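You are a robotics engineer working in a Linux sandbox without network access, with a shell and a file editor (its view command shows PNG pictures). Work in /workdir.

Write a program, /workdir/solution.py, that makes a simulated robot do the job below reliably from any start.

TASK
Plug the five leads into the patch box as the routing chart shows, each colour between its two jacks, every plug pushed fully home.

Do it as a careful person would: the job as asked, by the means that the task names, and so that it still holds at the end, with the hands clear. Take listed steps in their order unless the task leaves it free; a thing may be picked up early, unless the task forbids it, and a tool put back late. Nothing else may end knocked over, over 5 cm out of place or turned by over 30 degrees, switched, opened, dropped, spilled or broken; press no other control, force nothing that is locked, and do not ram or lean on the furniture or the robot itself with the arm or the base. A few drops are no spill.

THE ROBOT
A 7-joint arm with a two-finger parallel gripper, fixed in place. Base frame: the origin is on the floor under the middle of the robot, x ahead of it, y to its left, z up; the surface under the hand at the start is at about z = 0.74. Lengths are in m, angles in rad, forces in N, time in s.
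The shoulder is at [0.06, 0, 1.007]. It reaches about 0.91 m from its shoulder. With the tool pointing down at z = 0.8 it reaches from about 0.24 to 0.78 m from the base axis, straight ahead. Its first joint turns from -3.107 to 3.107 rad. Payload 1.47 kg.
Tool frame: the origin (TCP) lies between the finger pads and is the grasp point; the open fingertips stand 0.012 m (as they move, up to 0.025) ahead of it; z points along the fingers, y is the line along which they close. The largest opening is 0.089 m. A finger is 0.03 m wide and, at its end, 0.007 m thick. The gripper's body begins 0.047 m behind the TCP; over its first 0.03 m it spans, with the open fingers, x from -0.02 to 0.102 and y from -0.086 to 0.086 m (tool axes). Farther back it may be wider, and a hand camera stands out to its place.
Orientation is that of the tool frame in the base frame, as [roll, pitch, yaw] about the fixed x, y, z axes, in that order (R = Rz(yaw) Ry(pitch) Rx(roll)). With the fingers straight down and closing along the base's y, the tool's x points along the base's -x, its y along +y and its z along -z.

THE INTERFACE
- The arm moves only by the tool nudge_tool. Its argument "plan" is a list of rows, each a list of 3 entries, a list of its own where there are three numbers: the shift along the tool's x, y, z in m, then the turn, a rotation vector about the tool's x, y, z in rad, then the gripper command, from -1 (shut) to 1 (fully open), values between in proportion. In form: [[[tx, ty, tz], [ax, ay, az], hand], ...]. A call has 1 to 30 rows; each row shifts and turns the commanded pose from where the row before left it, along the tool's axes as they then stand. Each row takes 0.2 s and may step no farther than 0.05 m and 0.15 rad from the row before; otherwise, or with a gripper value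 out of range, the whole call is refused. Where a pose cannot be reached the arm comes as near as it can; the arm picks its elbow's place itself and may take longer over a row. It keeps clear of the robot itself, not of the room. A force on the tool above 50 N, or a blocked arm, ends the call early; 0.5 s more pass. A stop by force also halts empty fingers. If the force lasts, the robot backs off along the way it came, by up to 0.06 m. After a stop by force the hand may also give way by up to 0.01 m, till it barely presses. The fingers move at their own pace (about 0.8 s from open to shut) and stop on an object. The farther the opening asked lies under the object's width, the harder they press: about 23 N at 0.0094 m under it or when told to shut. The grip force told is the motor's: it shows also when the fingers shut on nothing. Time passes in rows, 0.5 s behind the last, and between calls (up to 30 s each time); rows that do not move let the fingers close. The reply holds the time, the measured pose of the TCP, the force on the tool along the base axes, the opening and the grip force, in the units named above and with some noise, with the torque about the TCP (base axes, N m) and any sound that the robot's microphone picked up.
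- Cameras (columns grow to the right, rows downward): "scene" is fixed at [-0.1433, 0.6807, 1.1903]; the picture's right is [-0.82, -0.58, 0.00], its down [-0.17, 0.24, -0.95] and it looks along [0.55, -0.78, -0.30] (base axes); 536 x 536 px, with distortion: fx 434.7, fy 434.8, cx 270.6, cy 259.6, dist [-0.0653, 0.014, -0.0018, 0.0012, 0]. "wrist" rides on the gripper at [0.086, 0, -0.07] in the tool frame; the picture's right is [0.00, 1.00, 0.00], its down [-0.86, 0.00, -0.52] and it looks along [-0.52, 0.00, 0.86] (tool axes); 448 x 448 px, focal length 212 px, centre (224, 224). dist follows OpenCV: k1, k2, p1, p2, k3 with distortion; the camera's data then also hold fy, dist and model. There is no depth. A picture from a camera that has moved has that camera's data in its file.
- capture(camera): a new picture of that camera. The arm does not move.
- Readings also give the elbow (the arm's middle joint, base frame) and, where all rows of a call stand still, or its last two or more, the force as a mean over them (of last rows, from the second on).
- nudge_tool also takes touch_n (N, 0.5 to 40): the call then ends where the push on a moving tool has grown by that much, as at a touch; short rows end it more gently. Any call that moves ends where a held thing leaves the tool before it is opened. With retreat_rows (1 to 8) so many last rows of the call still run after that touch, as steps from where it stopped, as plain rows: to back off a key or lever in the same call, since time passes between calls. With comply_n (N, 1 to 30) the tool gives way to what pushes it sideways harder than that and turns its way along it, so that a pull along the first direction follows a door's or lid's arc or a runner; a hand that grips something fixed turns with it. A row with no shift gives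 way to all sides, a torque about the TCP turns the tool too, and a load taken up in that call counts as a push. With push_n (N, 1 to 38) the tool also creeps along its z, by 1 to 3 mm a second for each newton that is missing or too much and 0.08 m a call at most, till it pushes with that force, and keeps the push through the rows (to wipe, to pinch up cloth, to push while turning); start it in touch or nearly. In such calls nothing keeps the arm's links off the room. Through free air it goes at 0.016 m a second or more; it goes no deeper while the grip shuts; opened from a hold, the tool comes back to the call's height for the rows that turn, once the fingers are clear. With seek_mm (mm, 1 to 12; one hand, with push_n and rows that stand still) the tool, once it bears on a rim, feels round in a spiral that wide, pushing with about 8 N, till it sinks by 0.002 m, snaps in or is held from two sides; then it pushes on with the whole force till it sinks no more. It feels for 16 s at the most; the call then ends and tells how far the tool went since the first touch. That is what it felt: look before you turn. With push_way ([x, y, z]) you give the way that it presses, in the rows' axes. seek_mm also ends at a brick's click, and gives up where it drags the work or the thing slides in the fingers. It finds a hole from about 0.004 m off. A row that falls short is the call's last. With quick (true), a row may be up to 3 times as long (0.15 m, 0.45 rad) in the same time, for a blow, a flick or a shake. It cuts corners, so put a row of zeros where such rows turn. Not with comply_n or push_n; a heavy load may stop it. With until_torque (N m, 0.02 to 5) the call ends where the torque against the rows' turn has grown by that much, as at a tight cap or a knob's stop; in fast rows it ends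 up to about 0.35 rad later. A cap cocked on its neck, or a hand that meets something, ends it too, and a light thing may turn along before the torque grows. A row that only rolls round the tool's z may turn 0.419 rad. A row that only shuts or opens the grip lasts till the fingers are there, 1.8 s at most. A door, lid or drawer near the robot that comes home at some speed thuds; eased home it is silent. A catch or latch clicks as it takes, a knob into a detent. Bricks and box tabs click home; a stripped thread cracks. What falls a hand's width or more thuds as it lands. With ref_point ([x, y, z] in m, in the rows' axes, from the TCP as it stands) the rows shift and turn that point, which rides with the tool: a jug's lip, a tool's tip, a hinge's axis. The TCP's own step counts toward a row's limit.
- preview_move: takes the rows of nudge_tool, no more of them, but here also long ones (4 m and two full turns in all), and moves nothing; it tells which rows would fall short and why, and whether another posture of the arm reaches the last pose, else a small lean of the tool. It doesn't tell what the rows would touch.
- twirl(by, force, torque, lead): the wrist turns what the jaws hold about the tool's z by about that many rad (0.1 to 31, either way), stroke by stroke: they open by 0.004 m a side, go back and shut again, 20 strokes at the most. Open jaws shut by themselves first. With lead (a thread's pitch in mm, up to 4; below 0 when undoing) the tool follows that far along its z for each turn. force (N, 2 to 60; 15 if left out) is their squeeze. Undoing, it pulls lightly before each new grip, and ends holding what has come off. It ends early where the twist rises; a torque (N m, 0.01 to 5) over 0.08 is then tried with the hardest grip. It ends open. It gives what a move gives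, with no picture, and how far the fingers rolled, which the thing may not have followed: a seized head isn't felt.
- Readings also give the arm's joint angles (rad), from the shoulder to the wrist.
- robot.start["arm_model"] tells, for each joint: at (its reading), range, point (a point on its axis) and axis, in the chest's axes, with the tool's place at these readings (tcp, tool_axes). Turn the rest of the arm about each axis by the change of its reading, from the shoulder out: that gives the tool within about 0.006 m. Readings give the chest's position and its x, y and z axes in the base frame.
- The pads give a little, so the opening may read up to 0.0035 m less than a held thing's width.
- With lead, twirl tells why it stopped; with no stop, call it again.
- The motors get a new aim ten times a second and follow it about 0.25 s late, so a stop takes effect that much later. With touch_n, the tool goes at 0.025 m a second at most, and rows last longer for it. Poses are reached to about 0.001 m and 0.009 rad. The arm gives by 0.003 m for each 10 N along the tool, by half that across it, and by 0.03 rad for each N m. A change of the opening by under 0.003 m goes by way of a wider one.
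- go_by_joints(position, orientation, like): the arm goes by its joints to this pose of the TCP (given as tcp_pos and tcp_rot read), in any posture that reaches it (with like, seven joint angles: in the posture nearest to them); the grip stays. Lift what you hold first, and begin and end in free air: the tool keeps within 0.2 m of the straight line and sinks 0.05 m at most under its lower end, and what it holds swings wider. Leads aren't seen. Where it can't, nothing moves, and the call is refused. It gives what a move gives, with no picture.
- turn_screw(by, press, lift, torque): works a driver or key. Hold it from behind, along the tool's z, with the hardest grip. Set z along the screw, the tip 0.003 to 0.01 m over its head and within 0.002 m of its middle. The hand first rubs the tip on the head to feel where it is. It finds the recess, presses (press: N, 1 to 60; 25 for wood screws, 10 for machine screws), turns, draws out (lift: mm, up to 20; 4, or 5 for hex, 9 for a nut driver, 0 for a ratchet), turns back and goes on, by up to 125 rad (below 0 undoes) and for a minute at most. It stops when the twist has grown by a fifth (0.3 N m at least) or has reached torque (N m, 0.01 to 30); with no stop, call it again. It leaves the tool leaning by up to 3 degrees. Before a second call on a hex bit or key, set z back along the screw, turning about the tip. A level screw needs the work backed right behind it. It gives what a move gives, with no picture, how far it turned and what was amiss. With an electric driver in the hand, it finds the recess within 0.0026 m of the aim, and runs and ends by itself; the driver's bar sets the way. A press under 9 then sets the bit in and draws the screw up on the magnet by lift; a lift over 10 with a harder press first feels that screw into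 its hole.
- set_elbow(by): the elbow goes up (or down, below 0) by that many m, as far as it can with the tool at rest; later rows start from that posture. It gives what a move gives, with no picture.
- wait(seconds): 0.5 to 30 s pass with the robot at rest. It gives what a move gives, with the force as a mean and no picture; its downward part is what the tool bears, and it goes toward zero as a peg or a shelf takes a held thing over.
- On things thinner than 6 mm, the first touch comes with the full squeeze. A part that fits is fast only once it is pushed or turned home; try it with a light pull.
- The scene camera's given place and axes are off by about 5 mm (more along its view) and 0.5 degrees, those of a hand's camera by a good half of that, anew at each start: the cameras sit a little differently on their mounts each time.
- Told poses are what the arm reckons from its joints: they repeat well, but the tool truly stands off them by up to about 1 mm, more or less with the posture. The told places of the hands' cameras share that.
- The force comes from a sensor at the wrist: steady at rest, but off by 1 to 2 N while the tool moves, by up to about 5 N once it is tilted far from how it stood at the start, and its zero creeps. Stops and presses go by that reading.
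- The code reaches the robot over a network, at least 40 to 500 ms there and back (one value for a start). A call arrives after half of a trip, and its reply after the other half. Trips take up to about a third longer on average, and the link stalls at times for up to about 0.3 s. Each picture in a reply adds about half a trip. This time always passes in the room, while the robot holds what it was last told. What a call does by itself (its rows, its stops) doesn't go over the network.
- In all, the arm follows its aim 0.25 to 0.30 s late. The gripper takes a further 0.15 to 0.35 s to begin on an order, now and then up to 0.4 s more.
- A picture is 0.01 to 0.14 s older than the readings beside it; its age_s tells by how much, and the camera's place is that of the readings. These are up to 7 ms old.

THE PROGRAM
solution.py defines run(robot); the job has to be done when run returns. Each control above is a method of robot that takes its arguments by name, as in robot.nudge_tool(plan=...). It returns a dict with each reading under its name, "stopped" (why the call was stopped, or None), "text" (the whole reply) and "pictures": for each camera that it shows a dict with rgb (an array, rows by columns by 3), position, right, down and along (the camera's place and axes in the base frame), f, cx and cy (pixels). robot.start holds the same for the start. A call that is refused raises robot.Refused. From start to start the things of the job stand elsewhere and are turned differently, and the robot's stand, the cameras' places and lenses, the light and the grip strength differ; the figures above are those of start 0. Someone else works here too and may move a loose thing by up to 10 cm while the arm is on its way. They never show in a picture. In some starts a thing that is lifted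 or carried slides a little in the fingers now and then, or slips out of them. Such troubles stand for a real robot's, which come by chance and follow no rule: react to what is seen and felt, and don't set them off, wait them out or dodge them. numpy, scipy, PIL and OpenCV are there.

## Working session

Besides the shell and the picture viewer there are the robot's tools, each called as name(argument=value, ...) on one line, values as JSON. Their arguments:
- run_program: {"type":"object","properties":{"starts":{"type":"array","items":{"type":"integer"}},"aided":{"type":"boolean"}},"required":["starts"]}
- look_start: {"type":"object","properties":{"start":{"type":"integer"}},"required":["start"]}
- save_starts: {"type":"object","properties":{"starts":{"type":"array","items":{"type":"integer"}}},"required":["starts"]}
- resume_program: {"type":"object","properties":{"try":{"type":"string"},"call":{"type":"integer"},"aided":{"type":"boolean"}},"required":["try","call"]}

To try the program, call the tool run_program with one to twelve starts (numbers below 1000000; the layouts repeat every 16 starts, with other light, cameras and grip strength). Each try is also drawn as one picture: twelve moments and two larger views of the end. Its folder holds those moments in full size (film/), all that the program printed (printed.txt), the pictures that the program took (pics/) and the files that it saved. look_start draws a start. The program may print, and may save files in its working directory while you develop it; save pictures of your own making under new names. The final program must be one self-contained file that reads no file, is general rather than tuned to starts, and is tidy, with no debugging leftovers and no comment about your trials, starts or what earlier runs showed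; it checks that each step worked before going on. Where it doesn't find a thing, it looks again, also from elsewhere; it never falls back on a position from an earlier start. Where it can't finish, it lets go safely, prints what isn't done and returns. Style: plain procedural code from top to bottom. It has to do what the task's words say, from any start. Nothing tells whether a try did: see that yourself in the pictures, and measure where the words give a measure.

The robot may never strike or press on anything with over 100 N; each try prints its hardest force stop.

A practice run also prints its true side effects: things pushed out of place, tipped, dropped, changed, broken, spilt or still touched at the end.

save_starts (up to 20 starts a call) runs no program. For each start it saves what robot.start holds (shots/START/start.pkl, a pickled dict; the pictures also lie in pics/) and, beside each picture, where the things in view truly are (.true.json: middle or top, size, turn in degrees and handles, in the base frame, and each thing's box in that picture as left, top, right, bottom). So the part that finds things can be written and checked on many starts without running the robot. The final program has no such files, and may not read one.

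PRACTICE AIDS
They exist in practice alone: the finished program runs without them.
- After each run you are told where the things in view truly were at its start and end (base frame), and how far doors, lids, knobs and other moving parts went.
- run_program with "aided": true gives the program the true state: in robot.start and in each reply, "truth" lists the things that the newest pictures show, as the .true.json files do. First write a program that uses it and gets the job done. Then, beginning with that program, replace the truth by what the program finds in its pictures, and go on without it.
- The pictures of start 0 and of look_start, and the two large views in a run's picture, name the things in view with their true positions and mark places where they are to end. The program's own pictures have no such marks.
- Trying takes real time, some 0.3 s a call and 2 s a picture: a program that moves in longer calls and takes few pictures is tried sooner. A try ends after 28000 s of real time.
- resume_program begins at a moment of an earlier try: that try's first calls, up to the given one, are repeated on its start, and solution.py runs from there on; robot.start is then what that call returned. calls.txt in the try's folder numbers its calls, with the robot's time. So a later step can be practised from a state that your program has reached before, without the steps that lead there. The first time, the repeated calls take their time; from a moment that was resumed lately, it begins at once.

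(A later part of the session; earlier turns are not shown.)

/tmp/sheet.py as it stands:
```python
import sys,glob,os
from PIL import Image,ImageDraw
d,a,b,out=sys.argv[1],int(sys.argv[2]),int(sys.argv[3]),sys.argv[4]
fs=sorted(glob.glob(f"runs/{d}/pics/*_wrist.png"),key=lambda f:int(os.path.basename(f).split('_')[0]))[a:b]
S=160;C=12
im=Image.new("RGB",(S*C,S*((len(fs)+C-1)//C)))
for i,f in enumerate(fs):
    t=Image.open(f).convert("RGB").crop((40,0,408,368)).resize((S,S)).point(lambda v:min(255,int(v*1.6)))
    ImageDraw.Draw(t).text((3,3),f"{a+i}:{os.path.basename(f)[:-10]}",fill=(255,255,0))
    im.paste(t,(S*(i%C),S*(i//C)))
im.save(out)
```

View /tmp/s1.png

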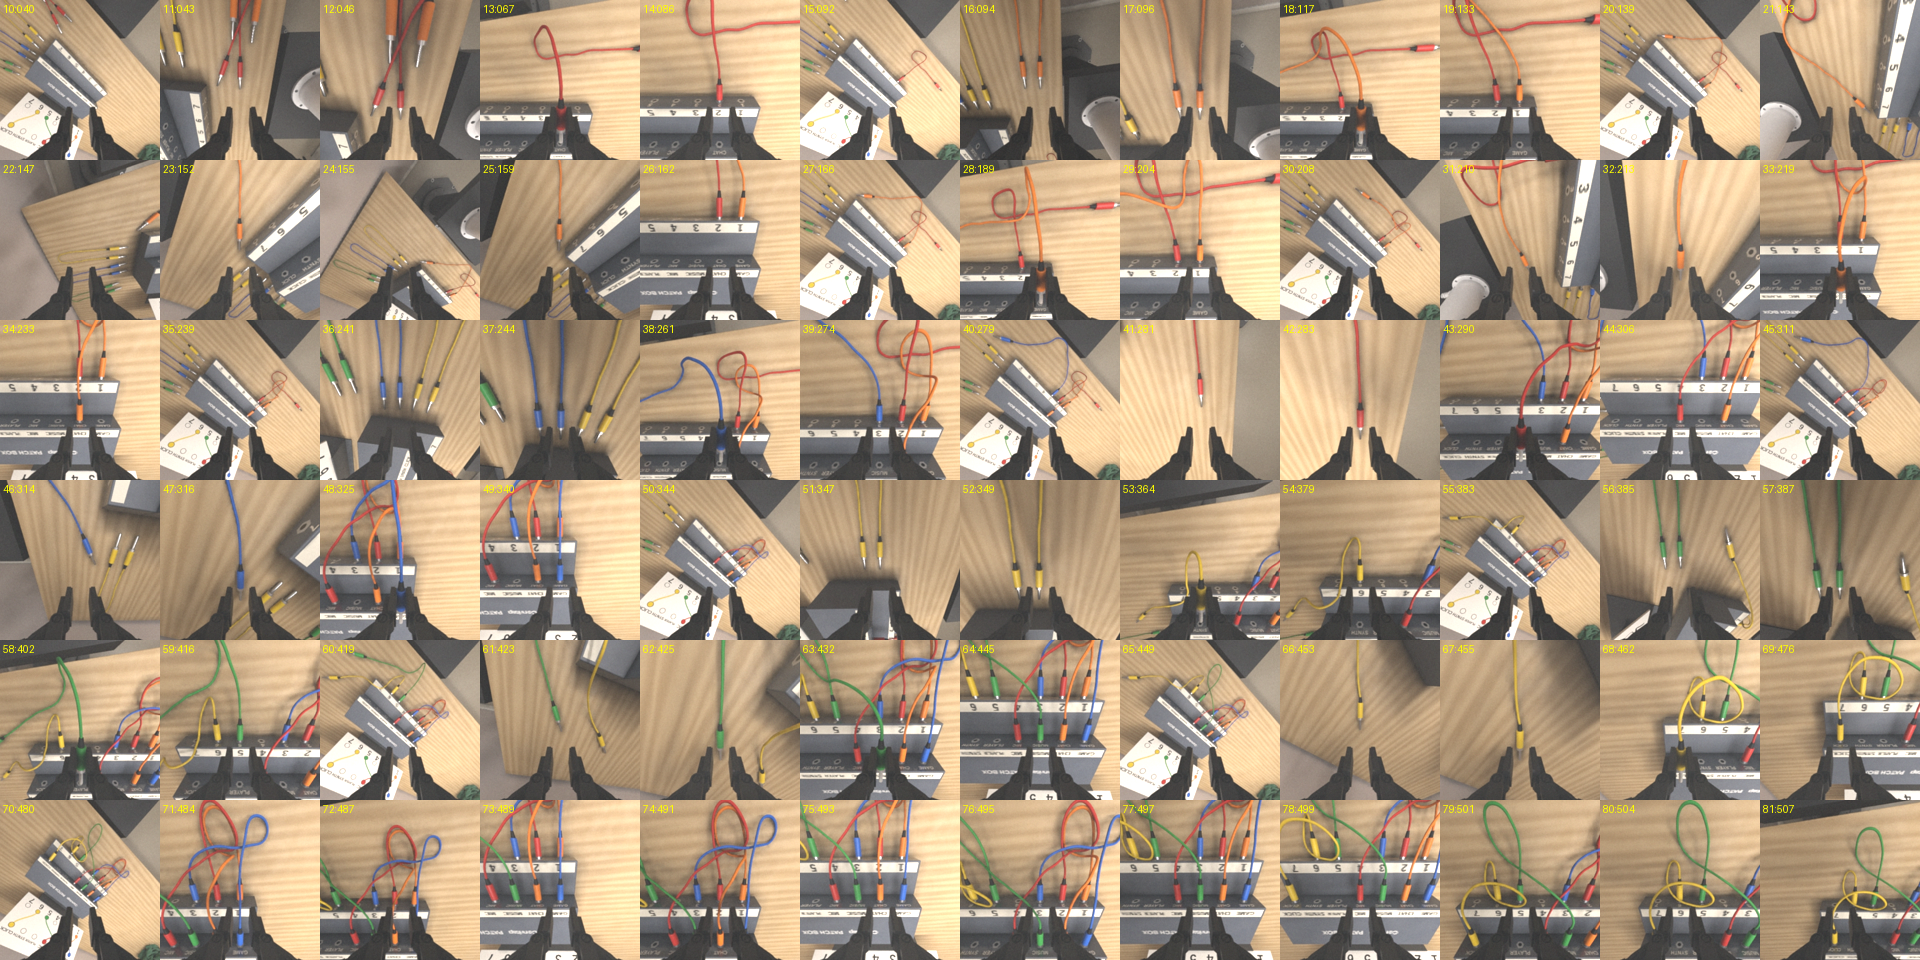

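```bash
cd /workdir && cat > /tmp/chk2.py <<'EOF'
import numpy as np
# box x y turn | lower, upper plug (mm) of blue, orange, green, red, yellow
T="""30000 499 74 -93 391 128 476 219 396 224 473 172 385 32 471 124 393 176 468 76 383 -16 460 -68
31009 588 154 -83 472 188 539 293 459 283 545 246 484 92 551 198 466 235 557 150 490 45 576 8
32002 538 41 -83 421 74 489 180 409 169 495 132 434 -21 501 84 415 122 507 37 440 -69 525 -106
33011 473 145 -97 369 207 461 292 381 302 455 244 357 111 449 197 375 254 443 149 351 64 425 6
34004 499 181 -91 389 232 471 326 391 328 470 278 387 136 469 230 390 280 468 182 386 88 465 38
35013 488 55 -79 370 80 430 190 351 174 439 143 389 -14 449 96 361 127 458 49 398 -61 486 -93
36006 519 133 -85 404 171 475 273 396 266 479 226 413 75 484 178 400 218 488 130 417 27 501 -13
37015 445 71 -81 328 101 392 209 313 196 399 161 343 6 407 114 320 149 415 67 351 -41 438 -76
38008 434 -59 -113 350 29 462 85 388 117 443 42 313 -59 424 -3 369 73 405 -47 294 -104 349 -179
39001 459 105 -103 362 177 461 252 383 270 450 206 340 83 440 159 373 224 429 112 329 37 396 -28
40010 586 124 -86 472 164 544 265 465 260 548 218 478 68 551 170 468 212 555 122 482 20 565 -22
41003 534 115 -91 424 166 507 259 427 261 505 211 422 70 504 164 426 213 503 116 421 22 500 -28
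42012 507 180 -78 389 203 447 314 369 298 457 267 409 110 467 220 379 250 477 173 419 63 507 33
43005 436 32 -90 325 80 405 176 325 176 405 128 325 -16 405 80 325 128 405 32 325 -64 405 -112
44014 534 171 -85 419 209 490 311 411 304 495 264 427 113 499 216 415 257 503 168 432 65 516 25
45007 486 118 -77 367 140 423 251 346 233 434 205 388 46 445 158 356 187 456 111 399 0 488 -29
46012 507 180 -78 389 204 447 314 369 297 457 267 409 110 467 220 379 250 477 173 419 63 507 32
47005 436 32 -90 325 80 405 176 325 176 405 128 325 -16 405 80 325 128 405 32 325 -64 405 -112
48014 534 171 -85 419 209 490 312 411 305 495 264 428 113 499 216 415 257 503 168 432 66 516 25
49007 486 118 -77 367 140 424 251 346 233 434 205 388 46 445 158 356 187 456 111 399 0 488 -29"""
want=np.array([3,1,1,2,5,3,2,4,6,7])
for l in T.split('\n'):
    v=np.array(l.split(),float); a=np.radians(v[3]); u=np.array([np.cos(a),np.sin(a)]); w=np.array([-u[1],u[0]])
    d=v[4:].reshape(10,2)-v[1:3]
    print(int(v[0]),'jacks ok' if (np.round(d@u/48+4)==want).all() else 'WRONG','depth off max %.1f mm'%np.abs(d@w-np.tile([-111,-31],5)).max())
EOF
python3 /tmp/chk2.py; python3 /tmp/sheet.py 047_start35013 10 82 /tmp/s1.png; python3 /tmp/sheet.py 047_start36006 10 70 /tmp/s2.png; md5sum solution.py runs/048_start49007/solution.py
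```

```text
30000 jacks ok depth off max 0.6 mm
31009 jacks ok depth off max 1.3 mm
32002 jacks ok depth off max 1.4 mm
33011 jacks ok depth off max 1.2 mm
34004 jacks ok depth off max 0.5 mm
35013 jacks ok depth off max 0.8 mm
36006 jacks ok depth off max 0.7 mm
37015 jacks ok depth off max 1.1 mm
38008 jacks ok depth off max 0.7 mm
39001 jacks ok depth off max 0.5 mm
40010 jacks ok depth off max 1.1 mm
41003 jacks ok depth off max 1.5 mm
42012 jacks ok depth off max 0.6 mm
43005 jacks ok depth off max 0.0 mm
44014 jacks ok depth off max 0.6 mm
45007 jacks ok depth off max 0.7 mm
46012 jacks ok depth off max 0.6 mm
47005 jacks ok depth off max 0.0 mm
48014 jacks ok depth off max 0.5 mm
49007 jacks ok depth off max 0.7 mm
ab45f4273c3d63ec5acbd41e8720d227  solution.py
ab45f4273c3d63ec5acbd41e8720d227  runs/048_start49007/solution.py
```

View /tmp/s1.png

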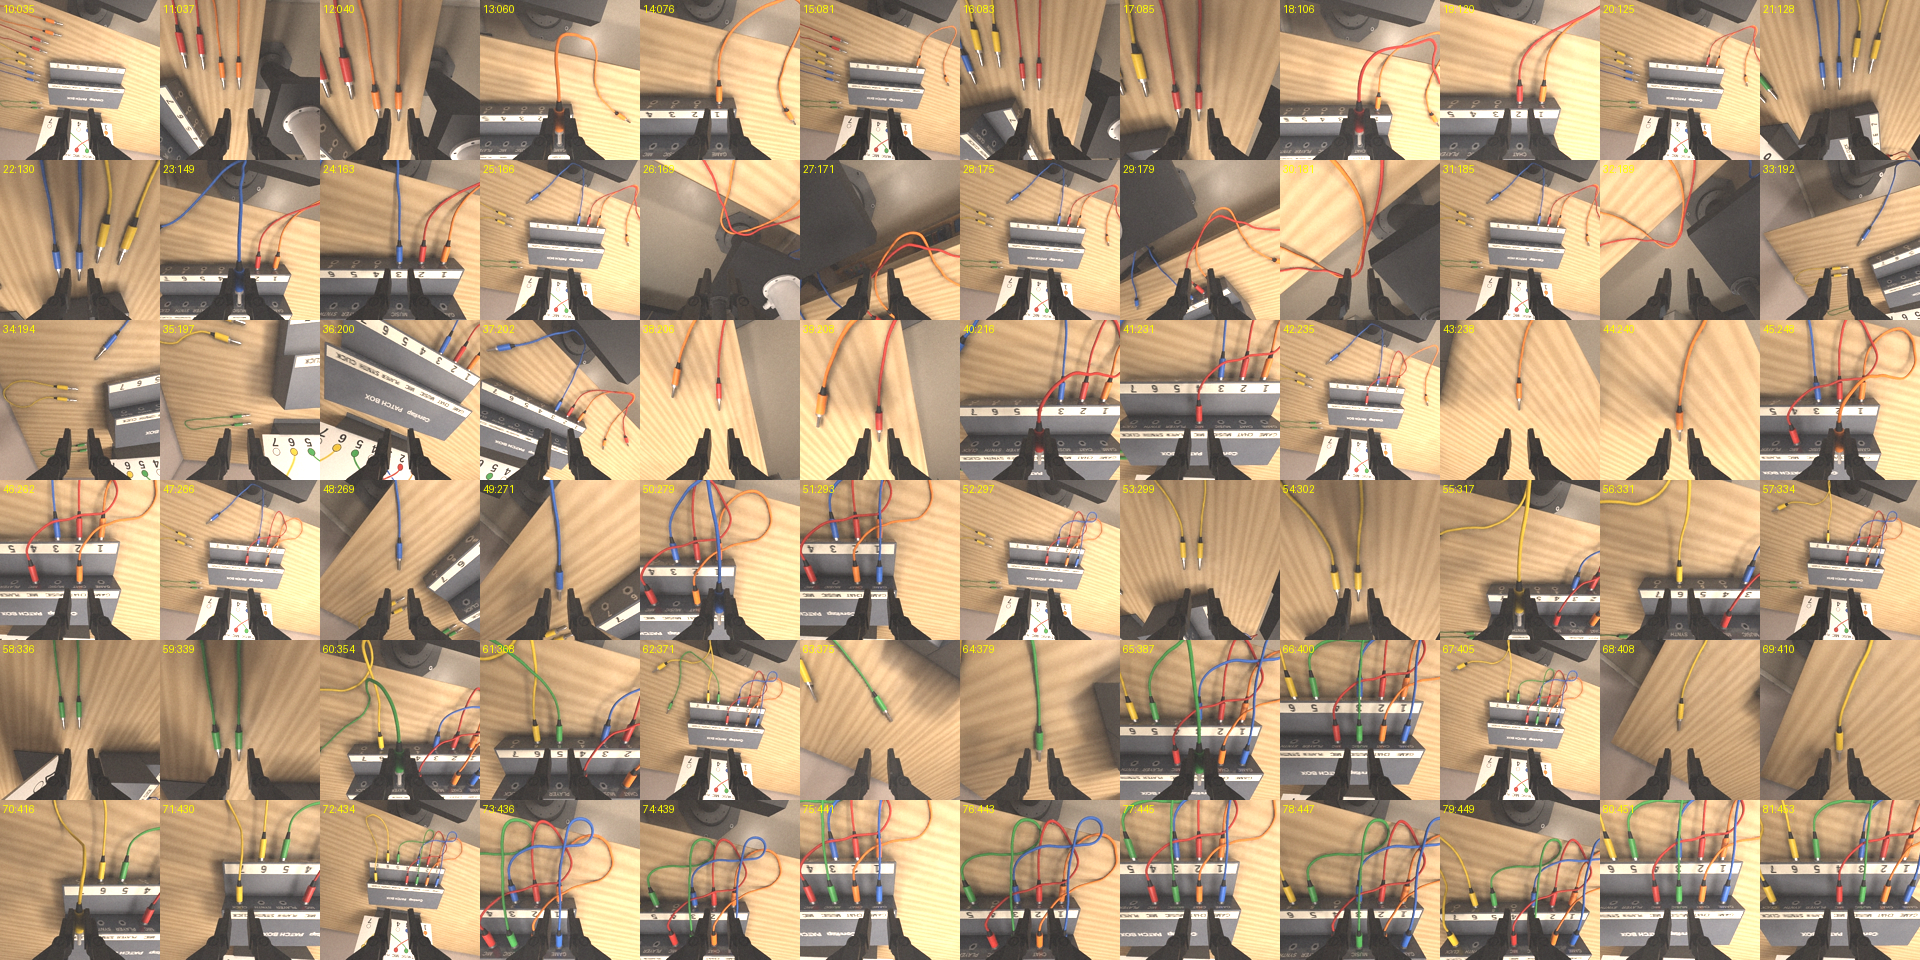

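View /tmp/s2.png

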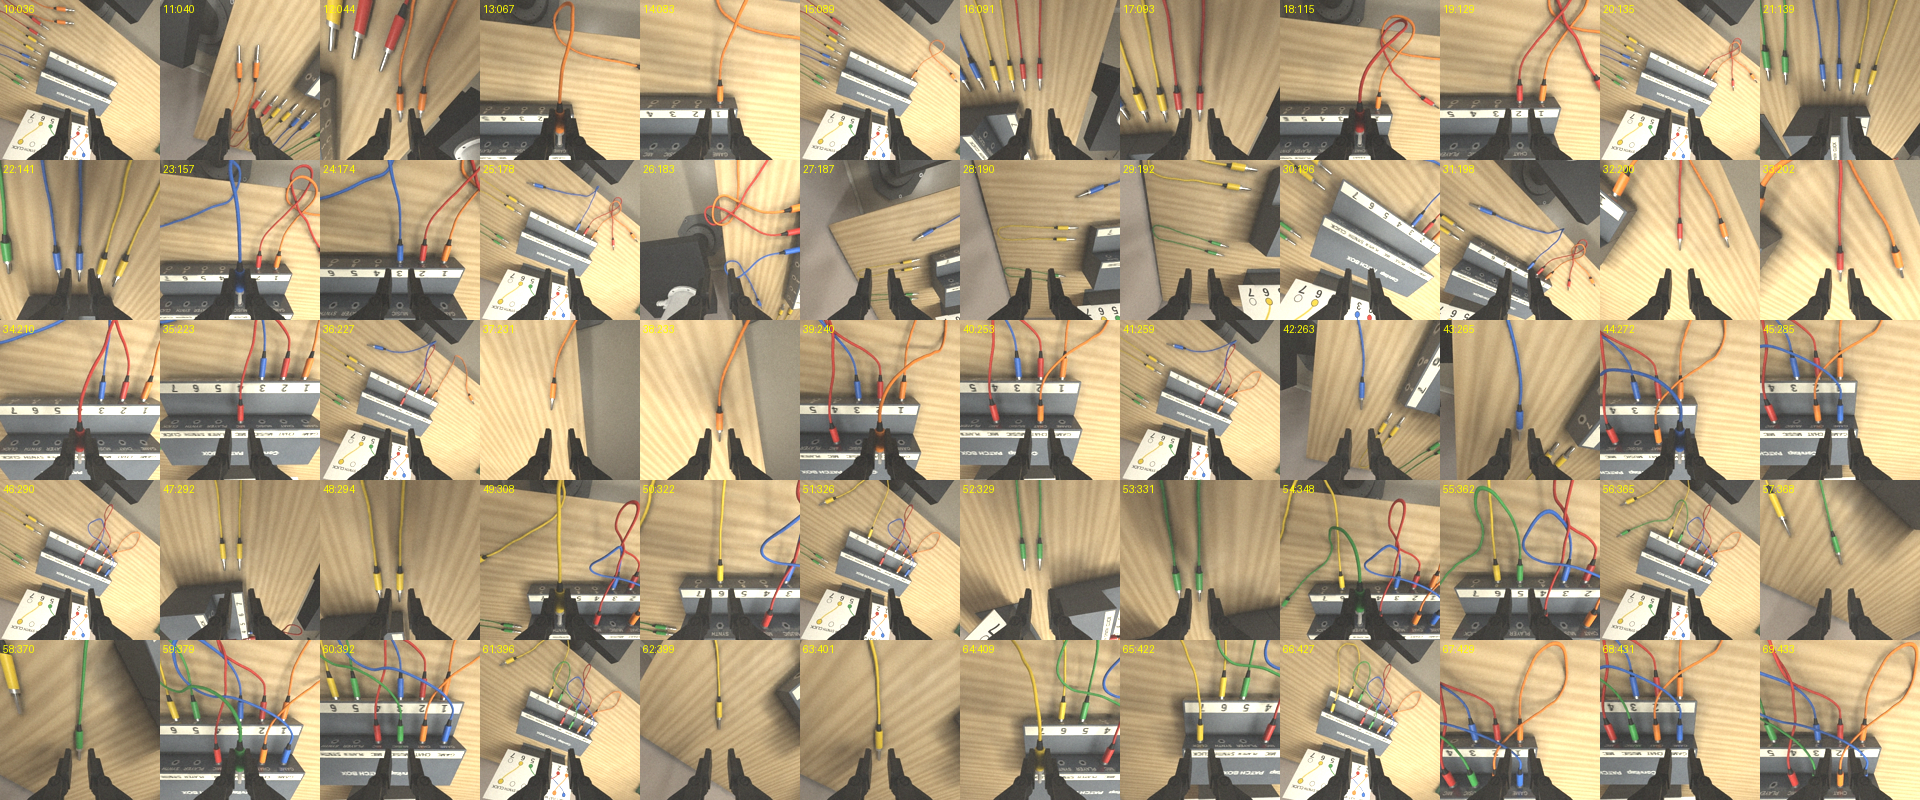

